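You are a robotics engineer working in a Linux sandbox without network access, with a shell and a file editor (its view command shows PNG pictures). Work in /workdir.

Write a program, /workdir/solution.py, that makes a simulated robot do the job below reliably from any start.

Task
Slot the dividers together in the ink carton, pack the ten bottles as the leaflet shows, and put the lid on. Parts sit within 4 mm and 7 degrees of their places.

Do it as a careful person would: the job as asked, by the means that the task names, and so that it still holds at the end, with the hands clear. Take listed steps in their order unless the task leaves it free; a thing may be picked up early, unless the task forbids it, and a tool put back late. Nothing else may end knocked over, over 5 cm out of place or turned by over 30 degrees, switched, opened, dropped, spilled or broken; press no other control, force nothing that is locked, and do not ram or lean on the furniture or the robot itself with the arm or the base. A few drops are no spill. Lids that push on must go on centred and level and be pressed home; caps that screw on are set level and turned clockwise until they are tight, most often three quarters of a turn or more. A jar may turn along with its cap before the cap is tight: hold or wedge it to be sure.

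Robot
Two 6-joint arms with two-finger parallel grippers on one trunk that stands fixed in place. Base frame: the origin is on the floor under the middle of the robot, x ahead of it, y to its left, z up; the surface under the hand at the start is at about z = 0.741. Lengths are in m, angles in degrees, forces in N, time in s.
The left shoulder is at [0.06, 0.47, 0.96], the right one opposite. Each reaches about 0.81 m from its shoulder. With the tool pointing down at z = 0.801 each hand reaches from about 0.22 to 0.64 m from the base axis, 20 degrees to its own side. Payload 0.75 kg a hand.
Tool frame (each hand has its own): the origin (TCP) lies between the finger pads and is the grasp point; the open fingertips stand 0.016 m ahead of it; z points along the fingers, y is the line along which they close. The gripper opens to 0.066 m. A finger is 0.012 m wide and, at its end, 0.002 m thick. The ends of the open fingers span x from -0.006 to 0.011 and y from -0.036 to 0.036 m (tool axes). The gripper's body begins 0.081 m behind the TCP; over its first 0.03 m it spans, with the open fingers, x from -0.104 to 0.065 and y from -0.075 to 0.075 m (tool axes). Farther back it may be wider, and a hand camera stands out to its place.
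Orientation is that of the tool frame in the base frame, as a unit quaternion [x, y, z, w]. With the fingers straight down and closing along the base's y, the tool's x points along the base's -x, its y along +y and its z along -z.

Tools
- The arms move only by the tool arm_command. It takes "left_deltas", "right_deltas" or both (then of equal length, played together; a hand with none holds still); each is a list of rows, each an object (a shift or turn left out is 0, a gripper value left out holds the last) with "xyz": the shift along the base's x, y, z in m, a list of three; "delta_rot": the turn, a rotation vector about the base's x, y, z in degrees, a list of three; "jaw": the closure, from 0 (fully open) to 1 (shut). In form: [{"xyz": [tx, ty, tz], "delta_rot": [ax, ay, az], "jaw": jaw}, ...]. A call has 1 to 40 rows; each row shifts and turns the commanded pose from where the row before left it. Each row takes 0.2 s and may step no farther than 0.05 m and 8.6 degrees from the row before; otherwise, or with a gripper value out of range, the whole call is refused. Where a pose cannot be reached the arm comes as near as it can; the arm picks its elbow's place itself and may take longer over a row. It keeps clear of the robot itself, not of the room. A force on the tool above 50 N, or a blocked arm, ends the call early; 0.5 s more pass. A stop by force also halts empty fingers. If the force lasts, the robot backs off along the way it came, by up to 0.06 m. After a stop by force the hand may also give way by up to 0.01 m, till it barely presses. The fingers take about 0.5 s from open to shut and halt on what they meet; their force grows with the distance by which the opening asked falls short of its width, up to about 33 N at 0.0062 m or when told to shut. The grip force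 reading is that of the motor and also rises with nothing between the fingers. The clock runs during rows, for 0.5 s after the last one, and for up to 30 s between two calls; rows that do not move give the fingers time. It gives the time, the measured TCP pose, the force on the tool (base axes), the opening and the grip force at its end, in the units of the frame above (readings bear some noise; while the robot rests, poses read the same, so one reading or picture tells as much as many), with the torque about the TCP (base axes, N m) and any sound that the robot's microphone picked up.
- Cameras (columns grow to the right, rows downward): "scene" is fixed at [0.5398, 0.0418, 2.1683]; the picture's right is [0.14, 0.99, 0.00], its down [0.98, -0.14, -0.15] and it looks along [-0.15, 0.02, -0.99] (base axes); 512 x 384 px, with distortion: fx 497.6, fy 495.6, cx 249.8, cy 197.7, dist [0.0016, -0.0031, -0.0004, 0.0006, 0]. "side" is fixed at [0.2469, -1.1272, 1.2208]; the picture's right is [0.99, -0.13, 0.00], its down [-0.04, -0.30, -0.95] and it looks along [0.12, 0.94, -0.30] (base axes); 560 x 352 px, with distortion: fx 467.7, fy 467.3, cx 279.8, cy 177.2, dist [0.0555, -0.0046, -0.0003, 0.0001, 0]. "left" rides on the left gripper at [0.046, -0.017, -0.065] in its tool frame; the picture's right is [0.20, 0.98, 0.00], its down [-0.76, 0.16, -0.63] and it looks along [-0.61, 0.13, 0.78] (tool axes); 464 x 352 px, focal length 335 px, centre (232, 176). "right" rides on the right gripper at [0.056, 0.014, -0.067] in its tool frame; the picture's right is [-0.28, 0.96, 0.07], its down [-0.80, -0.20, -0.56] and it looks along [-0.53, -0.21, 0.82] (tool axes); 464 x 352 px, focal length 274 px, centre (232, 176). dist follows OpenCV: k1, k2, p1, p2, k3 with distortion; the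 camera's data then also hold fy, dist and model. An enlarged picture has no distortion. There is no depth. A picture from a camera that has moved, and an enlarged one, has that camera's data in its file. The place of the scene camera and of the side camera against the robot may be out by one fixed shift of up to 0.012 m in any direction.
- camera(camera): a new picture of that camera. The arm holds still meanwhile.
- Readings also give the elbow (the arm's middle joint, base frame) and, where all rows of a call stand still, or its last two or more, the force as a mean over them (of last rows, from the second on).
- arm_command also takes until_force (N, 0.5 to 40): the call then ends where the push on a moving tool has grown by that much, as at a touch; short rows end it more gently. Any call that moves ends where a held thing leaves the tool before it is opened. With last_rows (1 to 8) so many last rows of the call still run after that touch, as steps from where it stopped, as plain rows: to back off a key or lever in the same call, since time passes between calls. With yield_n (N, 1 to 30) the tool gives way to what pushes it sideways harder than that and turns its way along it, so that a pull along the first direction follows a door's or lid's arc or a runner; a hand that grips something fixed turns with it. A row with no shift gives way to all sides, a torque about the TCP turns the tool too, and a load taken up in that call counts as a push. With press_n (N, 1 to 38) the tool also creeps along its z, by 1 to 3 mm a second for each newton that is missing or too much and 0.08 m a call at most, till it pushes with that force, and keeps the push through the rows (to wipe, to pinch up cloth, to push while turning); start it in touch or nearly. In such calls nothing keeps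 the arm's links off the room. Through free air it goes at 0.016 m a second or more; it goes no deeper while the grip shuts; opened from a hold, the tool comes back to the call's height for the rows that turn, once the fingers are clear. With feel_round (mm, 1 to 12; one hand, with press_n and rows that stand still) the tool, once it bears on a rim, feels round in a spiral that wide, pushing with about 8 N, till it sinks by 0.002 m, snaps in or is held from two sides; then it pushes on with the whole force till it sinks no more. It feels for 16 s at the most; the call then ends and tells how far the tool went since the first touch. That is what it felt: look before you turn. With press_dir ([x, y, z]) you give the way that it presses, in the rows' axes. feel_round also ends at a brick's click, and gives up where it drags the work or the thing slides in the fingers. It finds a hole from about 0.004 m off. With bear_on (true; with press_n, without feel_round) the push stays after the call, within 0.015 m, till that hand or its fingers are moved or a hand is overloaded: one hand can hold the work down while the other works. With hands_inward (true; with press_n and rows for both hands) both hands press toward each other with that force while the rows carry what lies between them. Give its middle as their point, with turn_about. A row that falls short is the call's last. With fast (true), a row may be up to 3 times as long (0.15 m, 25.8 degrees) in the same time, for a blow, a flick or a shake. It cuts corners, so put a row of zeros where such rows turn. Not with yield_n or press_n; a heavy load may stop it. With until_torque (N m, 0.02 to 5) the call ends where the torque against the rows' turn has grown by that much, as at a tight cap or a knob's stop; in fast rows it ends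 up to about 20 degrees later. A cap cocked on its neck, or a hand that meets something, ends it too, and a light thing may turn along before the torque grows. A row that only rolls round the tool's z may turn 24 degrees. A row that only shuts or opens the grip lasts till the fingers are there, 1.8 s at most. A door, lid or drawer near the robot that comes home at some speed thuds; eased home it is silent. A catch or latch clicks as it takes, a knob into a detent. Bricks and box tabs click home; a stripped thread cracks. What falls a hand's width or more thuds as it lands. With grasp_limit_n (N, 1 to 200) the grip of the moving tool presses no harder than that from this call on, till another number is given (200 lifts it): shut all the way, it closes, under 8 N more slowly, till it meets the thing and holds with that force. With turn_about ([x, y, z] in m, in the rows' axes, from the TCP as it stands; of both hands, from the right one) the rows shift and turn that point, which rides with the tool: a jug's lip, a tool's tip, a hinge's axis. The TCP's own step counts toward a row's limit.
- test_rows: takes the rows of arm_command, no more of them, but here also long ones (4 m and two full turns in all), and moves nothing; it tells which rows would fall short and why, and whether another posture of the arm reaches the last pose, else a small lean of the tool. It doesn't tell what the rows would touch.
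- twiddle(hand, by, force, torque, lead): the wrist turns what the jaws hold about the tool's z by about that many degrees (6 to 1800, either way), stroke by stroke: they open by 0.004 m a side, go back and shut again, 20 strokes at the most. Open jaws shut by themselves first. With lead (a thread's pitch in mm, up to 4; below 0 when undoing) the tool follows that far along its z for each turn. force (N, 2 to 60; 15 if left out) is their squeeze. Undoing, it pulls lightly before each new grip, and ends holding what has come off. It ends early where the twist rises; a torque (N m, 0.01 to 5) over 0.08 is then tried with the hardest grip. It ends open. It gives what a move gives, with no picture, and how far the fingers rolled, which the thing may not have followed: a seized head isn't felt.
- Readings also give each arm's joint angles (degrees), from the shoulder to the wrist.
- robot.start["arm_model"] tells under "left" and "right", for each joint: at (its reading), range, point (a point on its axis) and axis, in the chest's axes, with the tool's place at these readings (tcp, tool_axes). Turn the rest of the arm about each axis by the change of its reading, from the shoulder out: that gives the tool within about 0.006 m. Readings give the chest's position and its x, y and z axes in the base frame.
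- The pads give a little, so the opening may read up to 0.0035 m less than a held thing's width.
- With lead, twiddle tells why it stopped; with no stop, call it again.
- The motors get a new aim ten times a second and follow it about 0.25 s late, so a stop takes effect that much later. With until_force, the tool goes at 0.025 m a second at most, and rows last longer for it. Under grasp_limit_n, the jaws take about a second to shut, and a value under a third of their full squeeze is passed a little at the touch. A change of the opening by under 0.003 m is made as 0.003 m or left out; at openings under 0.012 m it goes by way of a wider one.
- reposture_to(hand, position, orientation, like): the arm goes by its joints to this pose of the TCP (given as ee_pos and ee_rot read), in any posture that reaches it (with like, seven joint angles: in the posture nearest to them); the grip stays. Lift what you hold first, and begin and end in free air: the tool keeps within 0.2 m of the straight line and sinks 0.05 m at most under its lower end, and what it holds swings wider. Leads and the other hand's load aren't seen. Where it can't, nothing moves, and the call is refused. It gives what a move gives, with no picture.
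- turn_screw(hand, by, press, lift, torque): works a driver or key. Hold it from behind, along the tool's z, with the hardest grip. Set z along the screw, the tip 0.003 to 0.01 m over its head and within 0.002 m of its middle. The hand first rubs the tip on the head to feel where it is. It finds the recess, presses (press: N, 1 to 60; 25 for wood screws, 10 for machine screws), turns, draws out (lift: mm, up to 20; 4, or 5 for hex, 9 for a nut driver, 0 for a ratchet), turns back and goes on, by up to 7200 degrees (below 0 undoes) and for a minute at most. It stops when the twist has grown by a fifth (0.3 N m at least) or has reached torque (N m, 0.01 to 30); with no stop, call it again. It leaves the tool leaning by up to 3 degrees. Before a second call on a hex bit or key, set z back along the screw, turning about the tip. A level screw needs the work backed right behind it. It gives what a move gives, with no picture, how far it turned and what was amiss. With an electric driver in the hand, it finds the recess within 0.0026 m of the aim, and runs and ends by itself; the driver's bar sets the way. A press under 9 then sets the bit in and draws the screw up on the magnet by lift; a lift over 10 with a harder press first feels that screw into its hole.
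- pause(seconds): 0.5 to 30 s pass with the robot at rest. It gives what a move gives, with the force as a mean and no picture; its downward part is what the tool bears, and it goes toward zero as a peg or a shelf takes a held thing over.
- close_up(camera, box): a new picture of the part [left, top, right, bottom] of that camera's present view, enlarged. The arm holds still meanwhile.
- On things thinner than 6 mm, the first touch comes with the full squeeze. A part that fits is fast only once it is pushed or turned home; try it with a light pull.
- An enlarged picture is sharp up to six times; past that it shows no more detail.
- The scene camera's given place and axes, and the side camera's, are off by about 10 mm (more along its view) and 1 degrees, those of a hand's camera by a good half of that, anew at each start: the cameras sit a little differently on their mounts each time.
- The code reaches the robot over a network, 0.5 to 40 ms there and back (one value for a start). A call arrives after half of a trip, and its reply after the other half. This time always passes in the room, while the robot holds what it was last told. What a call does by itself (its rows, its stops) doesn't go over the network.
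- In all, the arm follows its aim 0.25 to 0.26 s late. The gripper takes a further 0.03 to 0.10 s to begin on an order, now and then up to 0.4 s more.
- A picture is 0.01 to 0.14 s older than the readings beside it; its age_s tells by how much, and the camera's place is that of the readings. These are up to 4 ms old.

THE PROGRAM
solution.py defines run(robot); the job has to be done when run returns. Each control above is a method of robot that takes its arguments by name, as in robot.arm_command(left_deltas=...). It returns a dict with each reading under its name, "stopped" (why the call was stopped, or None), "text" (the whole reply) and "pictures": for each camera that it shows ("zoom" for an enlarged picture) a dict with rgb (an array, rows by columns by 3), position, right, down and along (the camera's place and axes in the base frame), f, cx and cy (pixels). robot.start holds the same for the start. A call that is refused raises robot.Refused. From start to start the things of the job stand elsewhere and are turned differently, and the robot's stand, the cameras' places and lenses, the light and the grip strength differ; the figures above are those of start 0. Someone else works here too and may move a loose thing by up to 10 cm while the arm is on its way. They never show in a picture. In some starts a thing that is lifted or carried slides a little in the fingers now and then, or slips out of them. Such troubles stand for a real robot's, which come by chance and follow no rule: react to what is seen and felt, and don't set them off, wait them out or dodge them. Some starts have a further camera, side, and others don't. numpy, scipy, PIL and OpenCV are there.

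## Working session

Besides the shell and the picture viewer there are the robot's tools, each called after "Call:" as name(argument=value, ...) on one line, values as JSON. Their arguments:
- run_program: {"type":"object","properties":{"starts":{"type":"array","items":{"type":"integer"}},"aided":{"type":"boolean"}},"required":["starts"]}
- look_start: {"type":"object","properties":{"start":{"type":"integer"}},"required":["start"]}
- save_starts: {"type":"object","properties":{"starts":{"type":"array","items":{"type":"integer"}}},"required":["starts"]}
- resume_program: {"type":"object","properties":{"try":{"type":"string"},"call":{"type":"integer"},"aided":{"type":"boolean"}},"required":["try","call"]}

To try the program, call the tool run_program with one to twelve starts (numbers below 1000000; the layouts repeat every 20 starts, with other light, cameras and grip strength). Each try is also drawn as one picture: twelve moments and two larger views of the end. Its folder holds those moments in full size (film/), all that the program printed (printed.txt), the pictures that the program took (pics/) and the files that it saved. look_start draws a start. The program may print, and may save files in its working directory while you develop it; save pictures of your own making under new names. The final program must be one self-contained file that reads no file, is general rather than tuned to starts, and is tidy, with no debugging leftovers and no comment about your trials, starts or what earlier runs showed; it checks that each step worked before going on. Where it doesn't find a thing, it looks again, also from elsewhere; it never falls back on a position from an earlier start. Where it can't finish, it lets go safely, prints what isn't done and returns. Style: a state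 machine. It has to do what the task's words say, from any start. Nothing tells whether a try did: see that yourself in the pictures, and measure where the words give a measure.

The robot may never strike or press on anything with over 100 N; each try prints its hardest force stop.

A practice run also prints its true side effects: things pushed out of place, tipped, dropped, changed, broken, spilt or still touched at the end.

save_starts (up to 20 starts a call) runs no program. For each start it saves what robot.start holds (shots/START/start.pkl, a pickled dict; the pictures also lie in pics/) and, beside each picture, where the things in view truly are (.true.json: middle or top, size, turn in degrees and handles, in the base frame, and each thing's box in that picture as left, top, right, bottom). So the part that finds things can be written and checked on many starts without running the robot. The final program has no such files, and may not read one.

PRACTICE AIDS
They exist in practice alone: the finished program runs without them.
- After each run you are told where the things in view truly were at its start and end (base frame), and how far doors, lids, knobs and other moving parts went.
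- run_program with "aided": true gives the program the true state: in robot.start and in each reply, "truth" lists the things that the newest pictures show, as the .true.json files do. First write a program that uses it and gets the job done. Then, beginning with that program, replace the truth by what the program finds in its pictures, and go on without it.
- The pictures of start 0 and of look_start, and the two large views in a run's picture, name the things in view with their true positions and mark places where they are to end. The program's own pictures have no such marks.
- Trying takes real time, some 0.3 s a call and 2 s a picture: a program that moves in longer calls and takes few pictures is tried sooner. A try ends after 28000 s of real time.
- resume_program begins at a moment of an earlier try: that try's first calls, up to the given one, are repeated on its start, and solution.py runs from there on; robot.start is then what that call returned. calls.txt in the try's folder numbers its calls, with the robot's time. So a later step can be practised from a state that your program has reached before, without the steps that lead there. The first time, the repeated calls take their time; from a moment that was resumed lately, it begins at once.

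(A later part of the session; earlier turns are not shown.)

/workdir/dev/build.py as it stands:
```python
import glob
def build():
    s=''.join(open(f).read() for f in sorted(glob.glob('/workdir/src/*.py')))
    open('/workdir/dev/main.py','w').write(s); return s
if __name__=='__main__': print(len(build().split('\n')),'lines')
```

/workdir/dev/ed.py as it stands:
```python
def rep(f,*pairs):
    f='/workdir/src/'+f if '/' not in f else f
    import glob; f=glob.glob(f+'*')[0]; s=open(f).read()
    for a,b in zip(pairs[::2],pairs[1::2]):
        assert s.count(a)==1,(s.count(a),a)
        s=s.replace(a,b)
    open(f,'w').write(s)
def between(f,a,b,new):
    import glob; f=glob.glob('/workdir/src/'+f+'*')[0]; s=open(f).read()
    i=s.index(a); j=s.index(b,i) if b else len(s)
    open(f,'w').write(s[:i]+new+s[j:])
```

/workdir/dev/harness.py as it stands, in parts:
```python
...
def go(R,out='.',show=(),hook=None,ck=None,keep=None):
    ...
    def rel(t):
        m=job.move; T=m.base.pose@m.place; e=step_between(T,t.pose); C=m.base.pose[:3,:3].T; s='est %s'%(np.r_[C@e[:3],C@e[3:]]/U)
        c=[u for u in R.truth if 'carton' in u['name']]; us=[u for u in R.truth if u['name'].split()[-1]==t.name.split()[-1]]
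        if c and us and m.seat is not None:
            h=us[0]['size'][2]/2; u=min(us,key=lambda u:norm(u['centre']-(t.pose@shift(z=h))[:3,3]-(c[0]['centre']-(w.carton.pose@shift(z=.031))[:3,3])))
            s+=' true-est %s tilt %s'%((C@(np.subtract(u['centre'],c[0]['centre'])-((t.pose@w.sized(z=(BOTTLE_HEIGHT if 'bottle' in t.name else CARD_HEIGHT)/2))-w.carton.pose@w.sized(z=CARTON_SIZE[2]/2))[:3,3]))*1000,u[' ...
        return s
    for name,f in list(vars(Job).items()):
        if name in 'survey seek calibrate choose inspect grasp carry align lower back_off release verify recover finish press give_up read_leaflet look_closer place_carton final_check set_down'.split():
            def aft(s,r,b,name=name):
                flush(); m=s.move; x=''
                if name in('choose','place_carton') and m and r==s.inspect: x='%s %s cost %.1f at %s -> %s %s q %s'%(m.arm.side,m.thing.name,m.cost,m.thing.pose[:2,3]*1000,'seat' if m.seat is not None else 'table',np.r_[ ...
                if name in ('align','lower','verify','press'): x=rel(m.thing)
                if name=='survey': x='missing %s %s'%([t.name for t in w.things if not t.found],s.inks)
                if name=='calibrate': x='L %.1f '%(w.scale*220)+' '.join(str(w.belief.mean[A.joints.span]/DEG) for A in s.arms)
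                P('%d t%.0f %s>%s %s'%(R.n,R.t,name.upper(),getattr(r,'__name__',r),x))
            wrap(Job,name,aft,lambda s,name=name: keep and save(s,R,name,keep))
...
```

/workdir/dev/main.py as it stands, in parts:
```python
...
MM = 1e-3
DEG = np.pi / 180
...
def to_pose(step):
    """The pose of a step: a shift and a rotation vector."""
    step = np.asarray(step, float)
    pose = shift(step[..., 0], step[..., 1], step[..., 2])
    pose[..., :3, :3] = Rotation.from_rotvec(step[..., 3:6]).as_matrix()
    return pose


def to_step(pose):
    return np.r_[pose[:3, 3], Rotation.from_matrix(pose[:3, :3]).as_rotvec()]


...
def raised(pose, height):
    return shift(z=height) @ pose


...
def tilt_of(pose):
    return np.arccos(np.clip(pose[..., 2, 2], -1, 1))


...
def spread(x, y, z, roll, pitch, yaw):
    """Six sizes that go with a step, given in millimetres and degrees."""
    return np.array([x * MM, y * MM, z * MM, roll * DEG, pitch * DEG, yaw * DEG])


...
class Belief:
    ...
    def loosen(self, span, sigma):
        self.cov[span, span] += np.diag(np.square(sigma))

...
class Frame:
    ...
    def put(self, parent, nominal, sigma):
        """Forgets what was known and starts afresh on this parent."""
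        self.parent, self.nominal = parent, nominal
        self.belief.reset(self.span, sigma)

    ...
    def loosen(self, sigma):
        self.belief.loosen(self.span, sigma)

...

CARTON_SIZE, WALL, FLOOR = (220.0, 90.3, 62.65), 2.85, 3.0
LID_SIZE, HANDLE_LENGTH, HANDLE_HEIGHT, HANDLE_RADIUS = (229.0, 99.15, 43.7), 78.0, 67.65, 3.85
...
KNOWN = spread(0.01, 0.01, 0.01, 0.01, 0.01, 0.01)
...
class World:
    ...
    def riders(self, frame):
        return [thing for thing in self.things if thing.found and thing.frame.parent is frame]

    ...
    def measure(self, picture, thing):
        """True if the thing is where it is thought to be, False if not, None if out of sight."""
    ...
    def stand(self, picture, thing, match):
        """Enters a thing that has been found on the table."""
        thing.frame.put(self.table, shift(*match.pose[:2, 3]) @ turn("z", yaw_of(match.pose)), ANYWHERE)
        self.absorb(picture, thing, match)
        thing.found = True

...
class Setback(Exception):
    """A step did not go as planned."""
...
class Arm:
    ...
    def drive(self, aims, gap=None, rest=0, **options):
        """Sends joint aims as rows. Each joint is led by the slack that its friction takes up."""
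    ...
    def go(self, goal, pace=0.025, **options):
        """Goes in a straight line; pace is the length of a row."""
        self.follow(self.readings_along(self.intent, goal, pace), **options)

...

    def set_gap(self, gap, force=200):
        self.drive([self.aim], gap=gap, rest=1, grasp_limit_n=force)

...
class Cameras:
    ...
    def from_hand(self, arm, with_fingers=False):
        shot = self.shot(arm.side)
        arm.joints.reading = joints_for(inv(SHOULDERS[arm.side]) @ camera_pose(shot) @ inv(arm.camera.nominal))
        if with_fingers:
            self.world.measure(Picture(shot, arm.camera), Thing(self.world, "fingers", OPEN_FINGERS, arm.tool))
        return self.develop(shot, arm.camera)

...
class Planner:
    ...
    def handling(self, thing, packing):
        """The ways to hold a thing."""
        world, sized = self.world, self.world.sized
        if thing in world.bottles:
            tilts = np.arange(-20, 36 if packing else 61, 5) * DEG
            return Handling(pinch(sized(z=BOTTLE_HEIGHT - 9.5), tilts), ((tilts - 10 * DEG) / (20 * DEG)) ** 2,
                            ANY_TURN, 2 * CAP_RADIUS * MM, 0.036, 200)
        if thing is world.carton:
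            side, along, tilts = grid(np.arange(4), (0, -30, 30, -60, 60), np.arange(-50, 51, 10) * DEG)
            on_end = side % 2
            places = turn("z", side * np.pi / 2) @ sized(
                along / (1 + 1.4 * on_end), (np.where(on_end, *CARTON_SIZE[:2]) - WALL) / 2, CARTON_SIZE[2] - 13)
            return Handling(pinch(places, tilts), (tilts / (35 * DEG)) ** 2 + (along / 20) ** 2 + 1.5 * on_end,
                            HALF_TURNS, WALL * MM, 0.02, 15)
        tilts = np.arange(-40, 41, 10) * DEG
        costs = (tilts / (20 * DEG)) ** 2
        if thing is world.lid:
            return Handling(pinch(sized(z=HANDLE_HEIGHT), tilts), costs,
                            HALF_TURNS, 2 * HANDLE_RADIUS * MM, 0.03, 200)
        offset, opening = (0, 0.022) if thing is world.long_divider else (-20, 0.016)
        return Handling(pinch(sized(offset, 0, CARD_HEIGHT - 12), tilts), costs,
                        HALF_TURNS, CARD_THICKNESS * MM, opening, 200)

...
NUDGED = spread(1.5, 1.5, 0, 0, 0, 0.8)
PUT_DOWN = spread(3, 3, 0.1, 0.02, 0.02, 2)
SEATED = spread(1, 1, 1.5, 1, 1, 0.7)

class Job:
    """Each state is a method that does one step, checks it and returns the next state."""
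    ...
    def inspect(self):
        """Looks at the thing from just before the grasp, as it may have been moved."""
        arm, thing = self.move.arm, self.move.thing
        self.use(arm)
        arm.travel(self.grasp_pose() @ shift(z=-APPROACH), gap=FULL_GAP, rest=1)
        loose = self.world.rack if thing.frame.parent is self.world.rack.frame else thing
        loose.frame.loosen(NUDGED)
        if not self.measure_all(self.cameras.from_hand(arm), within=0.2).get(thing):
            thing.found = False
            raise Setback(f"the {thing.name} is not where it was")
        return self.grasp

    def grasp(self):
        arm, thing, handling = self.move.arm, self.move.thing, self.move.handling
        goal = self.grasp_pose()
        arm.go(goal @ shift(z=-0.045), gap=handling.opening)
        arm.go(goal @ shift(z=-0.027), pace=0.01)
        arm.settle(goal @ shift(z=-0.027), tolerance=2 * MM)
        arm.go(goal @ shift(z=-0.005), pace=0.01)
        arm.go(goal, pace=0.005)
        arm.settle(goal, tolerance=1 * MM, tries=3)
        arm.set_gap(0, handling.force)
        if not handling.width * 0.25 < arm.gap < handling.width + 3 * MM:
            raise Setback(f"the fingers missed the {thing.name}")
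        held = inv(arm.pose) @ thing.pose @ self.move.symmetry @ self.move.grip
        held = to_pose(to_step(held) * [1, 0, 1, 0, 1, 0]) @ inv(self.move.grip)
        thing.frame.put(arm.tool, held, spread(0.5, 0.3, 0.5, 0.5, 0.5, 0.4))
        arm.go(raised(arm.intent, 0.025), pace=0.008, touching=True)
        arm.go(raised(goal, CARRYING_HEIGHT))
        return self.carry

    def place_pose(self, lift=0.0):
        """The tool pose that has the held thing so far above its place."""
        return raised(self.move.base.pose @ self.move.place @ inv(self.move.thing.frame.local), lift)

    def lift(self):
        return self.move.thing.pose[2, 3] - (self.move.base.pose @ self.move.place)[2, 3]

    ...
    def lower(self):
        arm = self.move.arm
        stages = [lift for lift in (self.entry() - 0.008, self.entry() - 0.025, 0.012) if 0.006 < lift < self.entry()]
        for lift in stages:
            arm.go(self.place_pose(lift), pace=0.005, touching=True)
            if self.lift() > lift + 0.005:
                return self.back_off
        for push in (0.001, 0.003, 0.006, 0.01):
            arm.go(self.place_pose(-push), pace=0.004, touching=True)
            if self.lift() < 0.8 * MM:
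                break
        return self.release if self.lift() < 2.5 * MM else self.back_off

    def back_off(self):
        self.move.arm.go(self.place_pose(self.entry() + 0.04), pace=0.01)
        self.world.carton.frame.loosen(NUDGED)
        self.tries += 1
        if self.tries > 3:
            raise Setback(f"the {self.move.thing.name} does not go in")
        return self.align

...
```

Call:
resume_program(try="013_start101", call=103, aided=true)

```text
start 101: the program ran to its end; ended at 334 s after 132 calls; force stops 0; side effects: ic long is still touched; picture: runs/015_start101/film.png
truly, at the start (base frame, m): ink carton middle [0.481, 0.105, 0.76], turned 44.0 degrees; long divider middle [0.494, 0.354, 0.765], turned -96.0 degrees; short divider middle [0.359, 0.37, 0.765], turned 84.0 degrees; short divider middle [0.393, 0.366, 0.765], turned 84.0 degrees; short divider middle [0.427, 0.362, 0.765], turned 84.0 degrees; short divider middle [0.461, 0.358, 0.765], turned 84.0 degrees; ink bottle middle [0.434, -0.041, 0.771], turned -58.0 degrees; ink bottle middle [0.467, -0.173, 0.771], turned -138.0 degrees; ink bottle middle [0.636, -0.056, 0.771], turned -37.0 degrees; ink bottle middle [0.335, 0.191, 0.771], turned -95.0 degrees; ink bottle middle [0.547, -0.412, 0.771], turned 179.0 degrees; ink bottle middle [0.341, 0.009, 0.771], turned 54.0 degrees; ink bottle middle [0.521, -0.023, 0.771], turned -75.0 degrees; ink bottle middle [0.609, -0.29, 0.771], turned 94.0 degrees; ink bottle middle [0.634, 0.219, 0.771], turned -69.0 degrees; ink bottle middle [0.394, -0.204, 0.771], turned -35.0 degrees
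truly, at the end (base frame, m): ink carton middle [0.322, 0.057, 0.76], turned -79.0 degrees; long divider middle [0.341, 0.059, 0.761], turned -90.0 degrees; short divider middle [0.357, 0.37, 0.765], turned 83.0 degrees; short divider middle [0.391, 0.366, 0.765], turned 83.0 degrees; short divider middle [0.425, 0.362, 0.765], turned 83.0 degrees; short divider middle [0.459, 0.358, 0.765], turned 83.0 degrees; ink bottle middle [0.434, -0.041, 0.771], turned -58.0 degrees; ink bottle middle [0.467, -0.173, 0.771], turned -138.0 degrees; ink bottle middle [0.636, -0.056, 0.771], turned -37.0 degrees; ink bottle middle [0.335, 0.191, 0.771], turned -95.0 degrees; ink bottle middle [0.547, -0.412, 0.771], turned 179.0 degrees; ink bottle middle [0.336, -0.128, 0.771], turned 55.0 degrees; ink bottle middle [0.521, -0.023, 0.771], turned -75.0 degrees; ink bottle middle [0.609, -0.29, 0.771], turned 94.0 degrees; ink bottle middle [0.634, 0.219, 0.771], turned -69.0 degrees; ink bottle middle [0.394, -0.204, 0.771], turned -35.0 degrees
resumed /workdir/runs/013_start101/ck/103_189.3_release.pkl
0 [ 2.1 -1.6 10.2] -> [7] [ 4.3 -7.1  0.5] 1.7
1 [-4.8  8.5 13.3] 2.4 0.0028 [-3.1  5.5  6.2] [1] -> [9] [0.7 0.1 3.3] 0.9
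2 [ 2.1 -2.1  3.6] 2.6 0.0024 [ 4.0 -6.4 -1.9] [2] -> [5] [ 5.4 -9.6 -1.8] 0.9
3 [-0.4 -0.3  3.1] -> [0] [ 2.2 -3.4  3.3] 1.1
0 [ 2.5 -0.4  8.2] -> [0] [ 2.7 -4.2  0.6] 1.5
1 [-8.9 13.4  7.6] 2.9 0.0028 [-3.9  6.2  7.2] [3] -> [10] [ 4.3 -7.5  0.1] 1.5
2 [ 3.5 -2.6  6.5] 3.1 0.0024 [-0.3 -0.2  0.9] [0] -> [9] [-0.1 -0.2 -1.2] 0.9
3 [-6.1 11.2  3.2] -> [0] [-8.5 12.3  2.3] 0.9
0 [-1.0  1.1  8.9] -> [8] [ 2.4 -3.5  4.9] 1.1
1 [-1.8  4.2  6.5] 1.9 0.0024 [-1.9  3.9  6.2] [0] -> [1] [ 2.9 -4.5  0.3] 1.5
2 [-3.3  5.5  4.9] 2.8 0.0024 [-0.6 -0.7 -1.4] [1] -> [1] [-0.4 -0.8 -0.9] 0.9
3 [ 3.2 -4.1 -1.1] -> [0] [ 2.9 -3.4 -1.4] 1.1
0 [ 2.7 -5.5 12.8] -> [2] [ 3.1 -6.8  0.0] 2.0
1 [-8.8 14.0 12.5] 2.1 0.0024 [-8.2 13.1  5.1] [0] -> [0] [-6.0  7.5  2.6] 0.9
2 [ 2.5 -2.9  4.1] 2.0 0.0024 [ 1.3 -2.2 -1.2] [0] -> [0] [-5.3  9.2 -0.7] 0.9
3 [ 2.8 -5.0  2.1] -> [0] [ 2.6 -3.8  3.4] 1.3
0 [ 3.0 -5.7 11.7] -> [0] [ 1.7 -2.0  3.7] 1.1
1 [-7.5 11.5  4.2] 2.7 0.0024 [-9.0 13.3  2.4] [0] -> [1] [-7.6 13.1  2.4] 1.1
2 [ 1.4 -2.0  3.3] 2.7 0.0024 [ 1.0 -3.4  0.2] [1] -> [1] [ 4.7 -6.5  0.2] 1.0
3 [  8.0 -10.2  -2.3] -> [0] [  9.4 -13.0  -2.4] 1.1
0 [ 2.4 -4.4  7.1] -> [0] [ 2.1 -4.2  0.2] 1.5
1 [ 2.6 -3.5  4.8] 2.7 0.0024 [ 6.2 -6.9  6.2] [0] -> [0] [ 2.8 -5.0  0.1] 2.0
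2 [-8.2 11.7  4.4] 1.7 0.0024 [ 1.2 -2.4 -0.6] [0] -> [0] [-0.6 -1.6 -0.7] 1.0
3 [-8.3 12.5  2.4] -> [0] [-7.0  9.5  3.2] 1.2
packed 0 cpu 1
```

```bash
cd /workdir && cat > dev/hooks.py <<'E'
from main import *
def hook(job,P):
    def release(s):
        arm=s.move.arm; R=arm.robot
        def tr(): return [(u['tilt'],u['centre'][2]) for u in R.truth if 'long' in u['name']]
        def F(): return np.array(R.last['left_force'])
        for k in range(24):
            h=(0,1,2,4)[k%4]*MM
            arm.set_gap(0)
            arm.go(s.place_pose(0.025),pace=0.01,touching=True)
            arm.go(s.place_pose(0.010),pace=0.005)
            arm.go(s.place_pose(h),pace=0.003,touching=True)
            o=['%.1f'%(s.lift()*1000),F(),tr()]
            arm.set_gap(0.014)
            print(h,*o,'->',tr(),[u['centre'][:2] for u in R.truth if 'carton' in u['name']])
            s.move.thing.frame.put(arm.tool,inv(arm.pose)@raised(s.move.thing.pose,-s.lift()),KNOWN)
    Job.lower=release
E
```

```text
(no output)
```

Call:
resume_program(try="013_start101", call=97, aided=true)

```text
start 101: the program ran to its end; ended at 323 s after 120 calls; force stops 0; side effects: none; picture: runs/016_start101/film.png
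truly, at the start (base frame, m): ink carton middle [0.481, 0.105, 0.76], turned 44.0 degrees; long divider middle [0.494, 0.354, 0.765], turned -96.0 degrees; short divider middle [0.359, 0.37, 0.765], turned 84.0 degrees; short divider middle [0.393, 0.366, 0.765], turned 84.0 degrees; short divider middle [0.427, 0.362, 0.765], turned 84.0 degrees; short divider middle [0.461, 0.358, 0.765], turned 84.0 degrees; ink bottle middle [0.434, -0.041, 0.771], turned -58.0 degrees; ink bottle middle [0.467, -0.173, 0.771], turned -138.0 degrees; ink bottle middle [0.636, -0.056, 0.771], turned -37.0 degrees; ink bottle middle [0.335, 0.191, 0.771], turned -95.0 degrees; ink bottle middle [0.547, -0.412, 0.771], turned 179.0 degrees; ink bottle middle [0.341, 0.009, 0.771], turned 54.0 degrees; ink bottle middle [0.521, -0.023, 0.771], turned -75.0 degrees; ink bottle middle [0.609, -0.29, 0.771], turned 94.0 degrees; ink bottle middle [0.634, 0.219, 0.771], turned -69.0 degrees; ink bottle middle [0.394, -0.204, 0.771], turned -35.0 degrees
truly, at the end (base frame, m): ink carton middle [0.33, 0.054, 0.76], turned -83.0 degrees; long divider middle [0.339, 0.057, 0.761], turned -90.0 degrees; short divider middle [0.357, 0.37, 0.765], turned 83.0 degrees; short divider middle [0.391, 0.366, 0.765], turned 83.0 degrees; short divider middle [0.425, 0.362, 0.765], turned 83.0 degrees; short divider middle [0.459, 0.358, 0.765], turned 83.0 degrees; ink bottle middle [0.434, -0.041, 0.771], turned -58.0 degrees; ink bottle middle [0.467, -0.173, 0.771], turned -138.0 degrees; ink bottle middle [0.636, -0.056, 0.771], turned -37.0 degrees; ink bottle middle [0.335, 0.191, 0.771], turned -95.0 degrees; ink bottle middle [0.547, -0.412, 0.771], turned 179.0 degrees; ink bottle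 middle [0.336, -0.128, 0.771], turned 55.0 degrees; ink bottle middle [0.521, -0.023, 0.771], turned -75.0 degrees; ink bottle middle [0.609, -0.29, 0.771], turned 94.0 degrees; ink bottle middle [0.634, 0.219, 0.771], turned -69.0 degrees; ink bottle middle [0.394, -0.204, 0.771], turned -35.0 degrees
resumed /workdir/runs/013_start101/ck/097_182.6_lower.pkl
0.0 0.0 [ 1.4 -2.7  4.8] [(0, 0.761)] -> [(0, 0.761)] [[0.34, 0.055]]
0.001 2.7 [-4.9  6.7  3.2] [(0, 0.764)] -> [(0, 0.761)] [[0.339, 0.055]]
0.002 0.9 [1.1 0.1 4.5] [(0, 0.762)] -> [(1, 0.761)] [[0.338, 0.055]]
0.004 2.4 [ 3.0 -4.0  3.4] [(0, 0.764)] -> [(0, 0.761)] [[0.337, 0.055]]
0.0 -0.2 [ 1.6 -2.8  5.7] [(0, 0.761)] -> [(7, 0.761)] [[0.337, 0.054]]
0.001 1.7 [ 1.9 -4.0  4.0] [(1, 0.763)] -> [(0, 0.761)] [[0.337, 0.054]]
0.002 2.6 [ 2.6 -5.0  4.4] [(0, 0.764)] -> [(0, 0.761)] [[0.337, 0.053]]
0.004 2.3 [-7.6 12.1  2.1] [(1, 0.764)] -> [(7, 0.761)] [[0.336, 0.054]]
0.0 0.6 [ 2.9 -0.9  5.6] [(0, 0.762)] -> [(1, 0.761)] [[0.335, 0.054]]
0.001 0.6 [-1.1  3.2  5.1] [(0, 0.762)] -> [(0, 0.761)] [[0.335, 0.054]]
0.002 0.4 [-1.5  1.1  3.8] [(1, 0.762)] -> [(0, 0.761)] [[0.335, 0.054]]
0.004 2.2 [ 4.2 -5.4  3.7] [(0, 0.763)] -> [(0, 0.761)] [[0.335, 0.054]]
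0.0 -0.1 [ 4.0 -4.7  7.9] [(0, 0.761)] -> [(0, 0.761)] [[0.333, 0.054]]
0.001 0.4 [1.4 0.1 4.3] [(0, 0.762)] -> [(0, 0.761)] [[0.333, 0.054]]
0.002 0.3 [-7.0 10.7  2.9] [(0, 0.762)] -> [(1, 0.761)] [[0.332, 0.055]]
0.004 4.3 [ 1.8 -1.9  3.7] [(0, 0.766)] -> [(0, 0.761)] [[0.333, 0.055]]
0.0 0.7 [ 0.9 -2.6  4.0] [(1, 0.762)] -> [(0, 0.761)] [[0.332, 0.056]]
0.001 0.8 [ 2.5 -4.3  4.8] [(0, 0.762)] -> [(0, 0.761)] [[0.332, 0.056]]
0.002 2.2 [-2.0  2.2  2.8] [(0, 0.764)] -> [(1, 0.761)] [[0.332, 0.056]]
0.004 2.5 [-8.5 12.2  2.0] [(1, 0.764)] -> [(0, 0.761)] [[0.331, 0.057]]
0.0 0.8 [ 3.0 -2.5  4.3] [(1, 0.762)] -> [(0, 0.761)] [[0.331, 0.057]]
0.001 2.4 [ 2.8 -4.9  3.6] [(0, 0.764)] -> [(1, 0.761)] [[0.33, 0.056]]
0.002 1.7 [ 2.4 -2.9  3.8] [(1, 0.763)] -> [(5, 0.761)] [[0.33, 0.055]]
0.004 4.0 [ 3.8 -3.6  3.7] [(1, 0.766)] -> [(6, 0.761)] [[0.33, 0.054]]
packed 0 cpu 1
```

```bash
cd /workdir && rm dev/hooks.py && cd dev && python3 - <<'E'
from ed import *
rep('70',"""        for push in (0.001, 0.003, 0.006, 0.01):""","""        if self.move.thing is self.world.long_divider:
            return self.stand_up
        for push in (0.001, 0.003, 0.006, 0.01):""",
"""    def back_off(self):""",'''    def stand_up(self):
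        """The long divider stands on its edge only if it is let go without any load on it.

        The fingers stay close on both sides until it is seen to stand.
        """
        move, world = self.move, self.world
        arm, divider = move.arm, move.thing
        for lift in (0.0015, 0, -0.002):
            arm.go(self.place_pose(lift), pace=0.003, touching=True)
            if self.lift() < 2.5 * MM:
                break
        else:
            return self.back_off
        arm.set_gap(0.014, rest=6)
        divider.frame.put(move.base, inv(move.base.pose) @ raised(divider.pose, -self.lift()), TOTTERING)
        move.base.loosen(NUDGED)
        picture = self.cameras.from_hand(arm)
        world.measure(picture, world.carton)
        if not world.measure(picture, divider):
            raise Setback("the long divider is not between the fingers")
        if tilt_of(divider.pose) < 2.5 * DEG and self.is_in_place(spread(2, 1.5, 2, 3, 1, 0.8)):
            return self.release
        arm.set_gap(0)
        self.take_over()
        arm.go(self.place_pose(0.025), pace=0.01, touching=True)
        arm.go(self.place_pose(0.01), pace=0.005)
        self.tries += 1
        if self.tries > 8:
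            raise Setback("the long divider does not stand")
        return self.stand_up

    def is_in_place(self, tolerance):
        return np.all(np.abs(to_step(inv(self.move.base.pose @ self.move.place) @ self.move.thing.pose)) < tolerance)

    def take_over(self):
        """Notes that the thing now rides with the hand, squared up between the pads."""
        move = self.move
        held = inv(move.arm.pose) @ move.thing.pose @ move.grip
        held = to_pose(to_step(held) * [1, 0, 1, 0, 1, 0]) @ inv(move.grip)
        move.thing.frame.put(move.arm.tool, held, spread(0.5, 0.3, 0.5, 0.5, 0.5, 0.4))

    def back_off(self):''',
"""        held = inv(arm.pose) @ thing.pose @ self.move.symmetry @ self.move.grip
        held = to_pose(to_step(held) * [1, 0, 1, 0, 1, 0]) @ inv(self.move.grip)
        thing.frame.put(arm.tool, held, spread(0.5, 0.3, 0.5, 0.5, 0.5, 0.4))
""","""        thing.frame.put(thing.frame.parent, thing.frame.local @ self.move.symmetry, KNOWN)
        self.take_over()
""","SEATED =","TOTTERING = spread(1, 1, 1, 5, 0.5, 0.5)\nSEATED =")
rep('50',"""    def set_gap(self, gap, force=200):
        self.drive([self.aim], gap=gap, rest=1,""","""    def set_gap(self, gap, force=200, rest=1):
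        self.drive([self.aim], gap=gap, rest=rest,""")
rep('60',"(0, 0.022) if","(0, 0.028) if")
rep('/workdir/dev/harness.py',"survey seek","stand_up survey seek","('align','lower',","('stand_up','align','lower',")
E
python3 build.py
```

```text
1622 lines
```

Call:
resume_program(try="013_start101", call=97, aided=true)

```text
start 101: the program ran to its end; ended at 308 s after 95 calls; force stops 0; side effects: none; picture: runs/017_start101/film.png
truly, at the start (base frame, m): ink carton middle [0.481, 0.105, 0.76], turned 44.0 degrees; long divider middle [0.494, 0.354, 0.765], turned -96.0 degrees; short divider middle [0.359, 0.37, 0.765], turned 84.0 degrees; short divider middle [0.393, 0.366, 0.765], turned 84.0 degrees; short divider middle [0.427, 0.362, 0.765], turned 84.0 degrees; short divider middle [0.461, 0.358, 0.765], turned 84.0 degrees; ink bottle middle [0.434, -0.041, 0.771], turned -58.0 degrees; ink bottle middle [0.467, -0.173, 0.771], turned -138.0 degrees; ink bottle middle [0.636, -0.056, 0.771], turned -37.0 degrees; ink bottle middle [0.335, 0.191, 0.771], turned -95.0 degrees; ink bottle middle [0.547, -0.412, 0.771], turned 179.0 degrees; ink bottle middle [0.341, 0.009, 0.771], turned 54.0 degrees; ink bottle middle [0.521, -0.023, 0.771], turned -75.0 degrees; ink bottle middle [0.609, -0.29, 0.771], turned 94.0 degrees; ink bottle middle [0.634, 0.219, 0.771], turned -69.0 degrees; ink bottle middle [0.394, -0.204, 0.771], turned -35.0 degrees
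truly, at the end (base frame, m): ink carton middle [0.34, 0.051, 0.76], turned -91.0 degrees; long divider middle [0.34, 0.051, 0.761], turned -91.0 degrees; short divider middle [0.349, 0.371, 0.765], turned 84.0 degrees; short divider middle [0.34, 0.03, 0.761], turned 179.0 degrees; short divider middle [0.341, 0.113, 0.761], turned 179.0 degrees; short divider middle [0.34, -0.012, 0.761], turned 179.0 degrees; ink bottle middle [0.434, -0.041, 0.771], turned -58.0 degrees; ink bottle middle [0.467, -0.173, 0.771], turned -138.0 degrees; ink bottle middle [0.636, -0.056, 0.771], turned -37.0 degrees; ink bottle middle [0.335, 0.191, 0.771], turned -95.0 degrees; ink bottle middle [0.547, -0.412, 0.771], turned 179.0 degrees; ink bottle middle [0.336, -0.128, 0.771], turned 55.0 degrees; ink bottle middle [0.521, -0.023, 0.771], turned -75.0 degrees; ink bottle middle [0.609, -0.29, 0.771], turned 94.0 degrees; ink bottle middle [0.634, 0.219, 0.771], turned -69.0 degrees; ink bottle middle [0.394, -0.204, 0.771], turned -35.0 degrees
resumed /workdir/runs/013_start101/ck/097_182.6_lower.pkl
192 Setback: the short divider is not where it was.
packed 4 cpu 3
```

```bash
cd /workdir && grep -v "^ " runs/017_start101/log.txt | cut -c1-200; grep -n "" runs/017_start101/log.txt | sed -n '18,62p' | cut -c1-170; tail -8 runs/017_start101/log.txt
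```

```text
100 t186 LOWER>stand_up est [-0.5 -1.2 12.2  0.1 -0.1  0.2] true-est [-0.4  0.2  0.6] tilt 1
107 t195 STAND_UP>stand_up est [ 1.1 -2.2 12.2 -0.3 -0.1  0.5] true-est [-1.1 -0.9  0.7] tilt 0
110 t198 STAND_UP>release est [-0.4  0.4  0.5  0.2  0.1 -0.1] true-est [-0.6 -0.3  0.4] tilt 0
113 t202 RELEASE>verify 
114 t202 VERIFY>choose est [-0.3  0.5  0.6  0.4  0.1  0.1] true-est [-0.7 -0.3  0.3] tilt 0
114 t202 CHOOSE>inspect left short divider cost 1.4 at [466.7 363.8] -> seat [-62.7   0.0 -90.0] q [-65.0  47.5  70.1  10.7  58.4 -67.5] tilt 10
116 t205 INSPECT>grasp 
123 t213 GRASP>carry 
124 t219 CARRY>align 
132 t224 ALIGN>lower est [-0.2  0.1 59.8 -0.1  0.2 -0.1] true-est [-0.2 -0.1  0.1] tilt 0
139 t232 LOWER>release est [-3.9 -1.4  1.2 -0.6  1.0 -0.2] true-est [ 2.2  2.2 -0.3] tilt 1
142 t237 RELEASE>verify 
143 t237 VERIFY>choose est [-0.4 -0.1  0.9 -0.1 -0.4 -0.8] true-est [0.3 1.1 0.0] tilt 0
143 t237 CHOOSE>inspect left short divider cost 1.4 at [431.1 367.5] -> seat [ 62.7   0.0 -90.0] q [-57.6  30.6 103.2  12.9  41.3 -64.1] tilt 10
145 t243 INSPECT>grasp 
153 t252 GRASP>carry 
154 t257 CARRY>align 
159 t261 ALIGN>lower est [-0.3 -0.2 62.0 -0.1 -0.2 -0.2] true-est [ 0.7  0.1 -0.1] tilt 0
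165 t268 LOWER>release est [-2.3 -1.1  0.8 -0.5  0.3  0.1] true-est [0.5 0.8 0.1] tilt 0
168 t271 RELEASE>verify 
169 t271 VERIFY>choose est [-0.6 -0.1  0.9 -0.2 -0.6  0.0] true-est [-0.7 -0.9 -0.1] tilt 0
169 t271 CHOOSE>inspect left short divider cost 1.4 at [395.4 371.3] -> seat [-20.9   0.0 -90.0] q [-62.8  41.4  82.0  11.3  52.2 -66.4] tilt 10
171 t277 INSPECT>grasp 
178 t285 GRASP>carry 
179 t290 CARRY>align 
182 t293 ALIGN>lower est [ 0.6  0.4 61.7 -0.0  0.2  0.3] true-est [-0.8 -0.5  0.2] tilt 0
186 t298 LOWER>release est [-1.5  0.6  0.3  0.1 -0.1 -0.3] true-est [1.4 0.4 0.6] tilt 0
189 t303 RELEASE>verify 
190 t303 VERIFY>choose est [-0.2  0.0  0.7 -0.2 -0.2 -0.1] true-est [ 0.1 -0.2  0.1] tilt 0
190 t303 CHOOSE>inspect left short divider cost 1.5 at [358.6 375.0] -> seat [ 20.9   0.0 -90.0] q [-60.5  35.9  92.9  12.0  46.6 -65.3] tilt 10
PRINT 192 Setback: the short divider is not where it was.
192 t308 RECOVER>None 
18:110 t198 STAND_UP>release est [-0.4  0.4  0.5  0.2  0.1 -0.1] true-est [-0.6 -0.3  0.4] tilt 0
19:      mv 111 l [346.3  56.9 783.4] off [-1.5 -0.3 -1.6 -0.1  0.2 -0.3] lead [-0.1 -0.4 -0.3  0.2 -0.7 -0.2] [-1  1  1 -1 -1  1] gap 21.7 F [ 3.7 -3.0  3.6]
20:      mv 112 l [343.5  58.7 803.3] off [ -2.9   1.5 -10.1   0.4   0.6  -0.4] lead [-0.1 -1.3 -0.5  0.3 -0.3 -0.3] [-1 -1 -1 -1  1  1] gap 21.7 F [-1.3  3.6 -7.1]
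21:      mv 113 l [343.4  58.2 844.1] off [-0.7 -0.7  0.8  0.1  0.0 -0.0] lead [ 0.0 -1.3 -0.3  0.2 -0.6 -0.2] [-1 -1 -1 -1  1  1] gap 65.8 F [-0.3 -0.4 -6.2]
22:113 t202 RELEASE>verify 
23:    see 114 carton q0.86 n403 [-0.1  0.2  0.2  0.0  0.0 -0.2] sd [0.3 0.1 0.2 0.1 0.1 0.1] 
24:    see 114 long divider q0.71 n393 [ 0.4 -0.5  0.6 -0.4 -0.1  0.1] sd [0.6 0.3 0.8 0.4 0.5 0.1] 
25:114 t202 VERIFY>choose est [-0.3  0.5  0.6  0.4  0.1  0.1] true-est [-0.7 -0.3  0.3] tilt 0
26:114 t202 CHOOSE>inspect left short divider cost 1.4 at [466.7 363.8] -> seat [-62.7   0.0 -90.0] q [-65.0  47.5  70.1  10.7  58.4 -67.5] tilt 10
27:      mv 115 l [473.7 394.5 863.8] off [ 3.5  0.7  5.1  0.2 -0.6  0.0] lead [ 0.0 -1.0  0.4 -0.2 -1.0  0.1] [ 1 -1  1 -1 -1  1] gap 65.8 F [13.7 -2.6 -1.5]
28:    see 116 rack q0.84 n174 [-0.1  1.8  0.1  0.0  0.0 -0.0] sd [0.1 0.2 0.2 0.1 0.1 0.1] 
29:    see 116 short divider q0.92 n221 [-0.0 -0.1 -0.0  0.0  0.0 -0.0] sd [0.2 0.1 0.2 0.1 0.1 0.1] 
30:    see 116 short divider q0.95 n221 [-0.0 -0.0 -0.0  0.0 -0.0 -0.0] sd [0.2 0.1 0.2 0.1 0.1 0.1] 
31:    see 116 lid q0.94 n133 [ 0.1 -0.1  0.2 -0.0 -0.0 -0.0] sd [0.1 0.2 0.2 0.1 0.1 0.1] 
32:    see 116 short divider q0.97 n150 [-0.1 -0.0 -0.1 -0.0  0.0 -0.0] sd [0.1 0.1 0.2 0.1 0.1 0.1] 
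33:116 t205 INSPECT>grasp 
34:      mv 117 l [469.2 390.1 838.4] off [ 1.2  0.6  4.4 -0.2 -0.4  0.5] lead [-0.2 -0.4  0.5 -0.0 -1.2  0.4] [-1  1  1 -1 -1  1] gap 15.7 F [3.3 0.3 4.0]
35:      mv 118 l [467.3 387.1 816.4] off [-0.2  0.7  0.1  0.1  0.0 -0.3] lead [-0.2 -0.4  0.5 -0.2 -1.3  0.2] [-1  1  1 -1 -1  1] gap 15.7 F [ 3.5 -0.3  5.2]
36:      mv 119 l [465.3 382.5 794.2] off [-1.8 -0.2 -0.4  0.1  0.3 -0.1] lead [-0.1 -0.3  0.3 -0.2 -1.4  0.2] [-1  1  1 -1 -1  1] gap 15.7 F [2.8 0.2 4.7]
37:      mv 120 l [466.7 382.0 789.0] off [-0.3  0.2 -0.7 -0.0 -0.0 -0.1] lead [-0.2 -0.4  0.2 -0.2 -1.2  0.0] [-1  1 -1 -1 -1  1] gap 15.7 F [-7.9  2.0  3.6]
38:      mv 121 l [467.1 381.7 789.1] off [ 0.4 -0.3  0.1 -0.1 -0.2  0.1] lead [-0.2 -0.3  0.1 -0.1 -1.0  0.0] [-1  1 -1 -1 -1  1] gap 1.8 F [-7.7  1.9  3.6]
39:      mv 122 l [464.6 381.8 808.6] off [-2.2 -0.2 -5.5  0.1  0.5  0.3] lead [-0.1 -1.0 -0.1 -0.2 -0.9  0.3] [-1 -1 -1  1  1 -1] gap 1.8 F [-1.9  1.4 -7.2]
40:      mv 123 l [466.2 380.2 891.1] off [-0.8 -1.5 -4.6  0.0  0.5  0.2] lead [ 0.0 -0.9  0.0 -0.1 -0.9  0.4] [-1 -1 -1  1  1 -1] gap 1.8 F [-2.5 -0.2 -6.7]
41:123 t213 GRASP>carry 
42:      mv 124 l [329.3  -2.3 889.4] off [ 1.1  0.1  1.9 -0.5 -0.0 -0.6] lead [-0.1 -0.5 -0.4  0.1 -0.4 -0.4] [-1  1 -1  1  1 -1] gap 1.8 F [-6.5 17.2 -1.7]
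43:124 t219 CARRY>align 
44:      mv 125 l [328.0  -4.5 860.5] off [-0.2 -2.2  0.5 -0.1 -0.2  0.2] lead [ 0.0 -0.8  0.2 -0.0 -0.6 -0.0] [-1  1  1  1 -1 -1] gap 1.8 F [ 2.0 -5.0  4.1]
45:    see 126 short divider q0.87 n102 [-0.2  0.2  0.1  0.3  0.2  0.3] sd [0.5 0.2 1.5 0.2 0.8 0.3] 
46:    see 126 carton q0.90 n452 [ 0.2 -0.1 -0.0  0.0 -0.0  0.0] sd [0.1 0.1 0.2 0.1 0.1 0.1] 
47:    see 126 long divider q0.83 n470 [-0.0  0.1  0.2  0.0  0.1 -0.0] sd [0.2 0.3 0.2 0.3 0.2 0.1] 
48:      mv 127 l [327.6  -1.6 846.5] off [-0.8  0.4 -0.3  0.1  0.0 -0.1] lead [ 0.1 -0.8  0.1 -0.0 -0.6 -0.1] [ 1  1  1  1 -1  1] gap 1.8 F [ 2.1 -4.4  4.1]
49:      mv 128 l [328.6  -1.2 846.0] off [ 0.4  0.6 -0.5  0.0  0.1  0.1] lead [-0.0 -0.8 -0.0  0.0 -0.6 -0.0] [ 1  1  1  1 -1 -1] gap 1.8 F [ 2.0 -5.1  4.6]
50:      mv 129 l [329.0  -1.1 844.8] off [ 0.6  0.6 -1.2  0.0 -0.0  0.0] lead [-0.1 -0.8 -0.2 -0.0 -0.4 -0.0] [-1  1  1  1 -1 -1] gap 1.8 F [ 2.7 -4.7  2.9]
51:      mv 130 l [328.6  -1.3 844.3] off [ 0.1  0.4 -0.5  0.1 -0.1 -0.1] lead [-0.1 -0.8 -0.3 -0.1 -0.4 -0.1] [-1  1  1  1 -1 -1] gap 1.8 F [ 3.4 -6.8  3.0]
52:      mv 131 l [327.8  -1.8 844.0] off [-0.6 -0.1 -0.3 -0.0  0.2  0.0] lead [-0.1 -0.9 -0.2  0.1 -0.4 -0.2] [-1  1  1 -1 -1 -1] gap 1.8 F [-1.4  3.1  1.9]
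53:      mv 132 l [328.2  -2.0 844.1] off [-0.1 -0.2  0.1 -0.0 -0.1 -0.1] lead [-0.0 -0.9 -0.2  0.0 -0.4 -0.2] [-1  1  1  1 -1 -1] gap 1.8 F [ 3.3 -5.3  3.8]
54:132 t224 ALIGN>lower est [-0.2  0.1 59.8 -0.1  0.2 -0.1] true-est [-0.2 -0.1  0.1] tilt 0
55:      mv 133 l [328.8  -3.4 837.1] off [ 0.4 -1.4  3.3 -0.4 -0.3  0.0] lead [ 0.0 -0.6 -0.2 -0.1 -0.3 -0.1] [-1  1  1  1 -1 -1] gap 1.8 F [ 2.2 -4.1  3.6]
56:      mv 134 l [328.5  -2.7 819.5] off [ 0.1 -0.8  2.7 -0.3 -0.2  0.1] lead [ 0.0 -0.5 -0.3 -0.1 -0.3 -0.0] [-1  1  1  1 -1 -1] gap 1.8 F [ 1.3 -2.9  3.5]
57:      mv 135 l [328.9  -3.4 799.4] off [ 0.5 -1.4  3.1 -0.5 -0.3 -0.0] lead [ 0.0 -0.5 -0.4 -0.1 -0.1 -0.1] [-1  1  1  1 -1 -1] gap 1.8 F [ 2.9 -4.3  3.8]
58:      mv 136 l [328.3  -2.6 785.8] off [-0.0 -0.6  2.5 -0.2 -0.2 -0.1] lead [ 0.0 -0.5 -0.4 -0.1 -0.2 -0.1] [-1  1  1  1 -1 -1] gap 1.8 F [ 2.6 -2.4  3.5]
59:      mv 137 l [328.3  -2.6 785.4] off [-0.0 -0.6  4.1 -0.3 -0.2 -0.1] lead [ 0.0 -0.3 -0.5 -0.1 -0.3 -0.2] [-1  1  1  1 -1 -1] gap 1.8 F [-1.4  4.7  7.7]
60:      mv 138 l [328.8  -4.0 785.2] off [ 0.4 -2.0  6.9 -0.6 -0.4 -0.2] lead [ 0.1 -0.1 -0.4 -0.1 -0.3 -0.2] [-1  1  1  1 -1 -1] gap 1.8 F [ 0.6 -1.2  8.7]
61:      mv 139 l [329.3  -5.0 785.3] off [ 0.9 -3.0 11.0 -1.0 -0.6 -0.2] lead [ 0.0  0.4 -0.4 -0.1 -0.3 -0.3] [-1  1  1  1 -1 -1] gap 2.1 F [ 1.0 -2.1 13.3]
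62:139 t232 LOWER>release est [-3.9 -1.4  1.2 -0.6  1.0 -0.2] true-est [ 2.2  2.2 -0.3] tilt 1
    see 190 short divider q0.98 n98 [-0.0 -0.2  0.7  0.2 -0.2 -0.1] sd [0.8 0.7 0.8 0.7 0.5 0.1] 
190 t303 VERIFY>choose est [-0.2  0.0  0.7 -0.2 -0.2 -0.1] true-est [ 0.1 -0.2  0.1] tilt 0
190 t303 CHOOSE>inspect left short divider cost 1.5 at [358.6 375.0] -> seat [ 20.9   0.0 -90.0] q [-60.5  35.9  92.9  12.0  46.6 -65.3] tilt 10
      mv 191 l [363.1 404.3 865.8] off [ 1.3 -0.7  7.1  0.1 -0.5  0.1] lead [ 0.1 -0.6  0.4 -0.3 -1.2  0.4] [ 1 -1  1 -1 -1  1] gap 65.8 F [10.5 -2.9 -2.7]
    see 192 rack q0.85 n285 [ 0.3  1.7  0.0  0.0  0.0 -0.1] sd [0.1 0.1 0.2 0.1 0.1 0.1] 
    see 192 short divider q0.29 n221 [ 0.0  0.0  0.0  0.0 -0.0 -0.0] sd [0.2 0.2 0.2 0.1 0.2 0.1] FAIL
PRINT 192 Setback: the short divider is not where it was.
192 t308 RECOVER>None 
```

```bash
cd /workdir/dev && python3 - <<'E'
from ed import *
rep('20',"2.85, 3.0","2.85, 3.8")
rep('70',"""        loose = self.world.rack if thing.frame.parent is self.world.rack.frame else thing
        loose.frame.loosen(NUDGED)
""","""        if thing.frame.parent is self.world.rack.frame:
            self.world.rack.frame.loosen(NUDGED)
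            for divider in self.world.riders(self.world.rack.frame):
                divider.frame.loosen(JOGGED)
        else:
            thing.frame.loosen(NUDGED)
""","SEATED =","JOGGED = spread(1, 0.5, 0.1, 1.5, 0.1, 0.5)\nSEATED =","if self.lift() < 0.8 * MM","if self.lift() < 1.2 * MM")
E
python3 build.py
```

```text
1627 lines
```

Call:
resume_program(try="017_start101", call=190, aided=true)

```text
start 101: the program ran to its end; ended at 758 s after 357 calls; force stops 0; side effects: none; picture: runs/018_start101/film.png
truly, at the start (base frame, m): ink carton middle [0.481, 0.105, 0.76], turned 44.0 degrees; long divider middle [0.494, 0.354, 0.765], turned -96.0 degrees; short divider middle [0.359, 0.37, 0.765], turned 84.0 degrees; short divider middle [0.393, 0.366, 0.765], turned 84.0 degrees; short divider middle [0.427, 0.362, 0.765], turned 84.0 degrees; short divider middle [0.461, 0.358, 0.765], turned 84.0 degrees; ink bottle middle [0.434, -0.041, 0.771], turned -58.0 degrees; ink bottle middle [0.467, -0.173, 0.771], turned -138.0 degrees; ink bottle middle [0.636, -0.056, 0.771], turned -37.0 degrees; ink bottle middle [0.335, 0.191, 0.771], turned -95.0 degrees; ink bottle middle [0.547, -0.412, 0.771], turned 179.0 degrees; ink bottle middle [0.341, 0.009, 0.771], turned 54.0 degrees; ink bottle middle [0.521, -0.023, 0.771], turned -75.0 degrees; ink bottle middle [0.609, -0.29, 0.771], turned 94.0 degrees; ink bottle middle [0.634, 0.219, 0.771], turned -69.0 degrees; ink bottle middle [0.394, -0.204, 0.771], turned -35.0 degrees
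truly, at the end (base frame, m): ink carton middle [0.341, 0.049, 0.76], turned -90.0 degrees; long divider middle [0.341, 0.05, 0.761], turned -91.0 degrees; short divider middle [0.342, 0.07, 0.761], turned 179.0 degrees; short divider middle [0.341, 0.028, 0.761], turned 180.0 degrees; short divider middle [0.342, 0.112, 0.761], turned 179.0 degrees; short divider middle [0.341, -0.013, 0.761], turned -178.0 degrees; ink bottle middle [0.363, 0.132, 0.774], turned -58.0 degrees; ink bottle middle [0.361, 0.049, 0.774], turned 43.0 degrees; ink bottle middle [0.361, -0.035, 0.774], turned -105.0 degrees; ink bottle middle [0.363, 0.09, 0.774], turned 144.0 degrees; ink bottle middle [0.321, 0.132, 0.774], turned -75.0 degrees; ink bottle middle [0.322, 0.051, 0.774], turned 115.0 degrees; ink bottle middle [0.319, -0.034, 0.774], turned -98.0 degrees; ink bottle middle [0.32, 0.006, 0.774], turned -35.0 degrees; carton lid middle [0.342, 0.048, 0.811], turned -90.0 degrees; crayons middle [0.394, -0.944, 0.74], turned -83.0 degrees
resumed /workdir/runs/017_start101/ck/189_302.6_verify.pkl
packed 16 cpu 17
```

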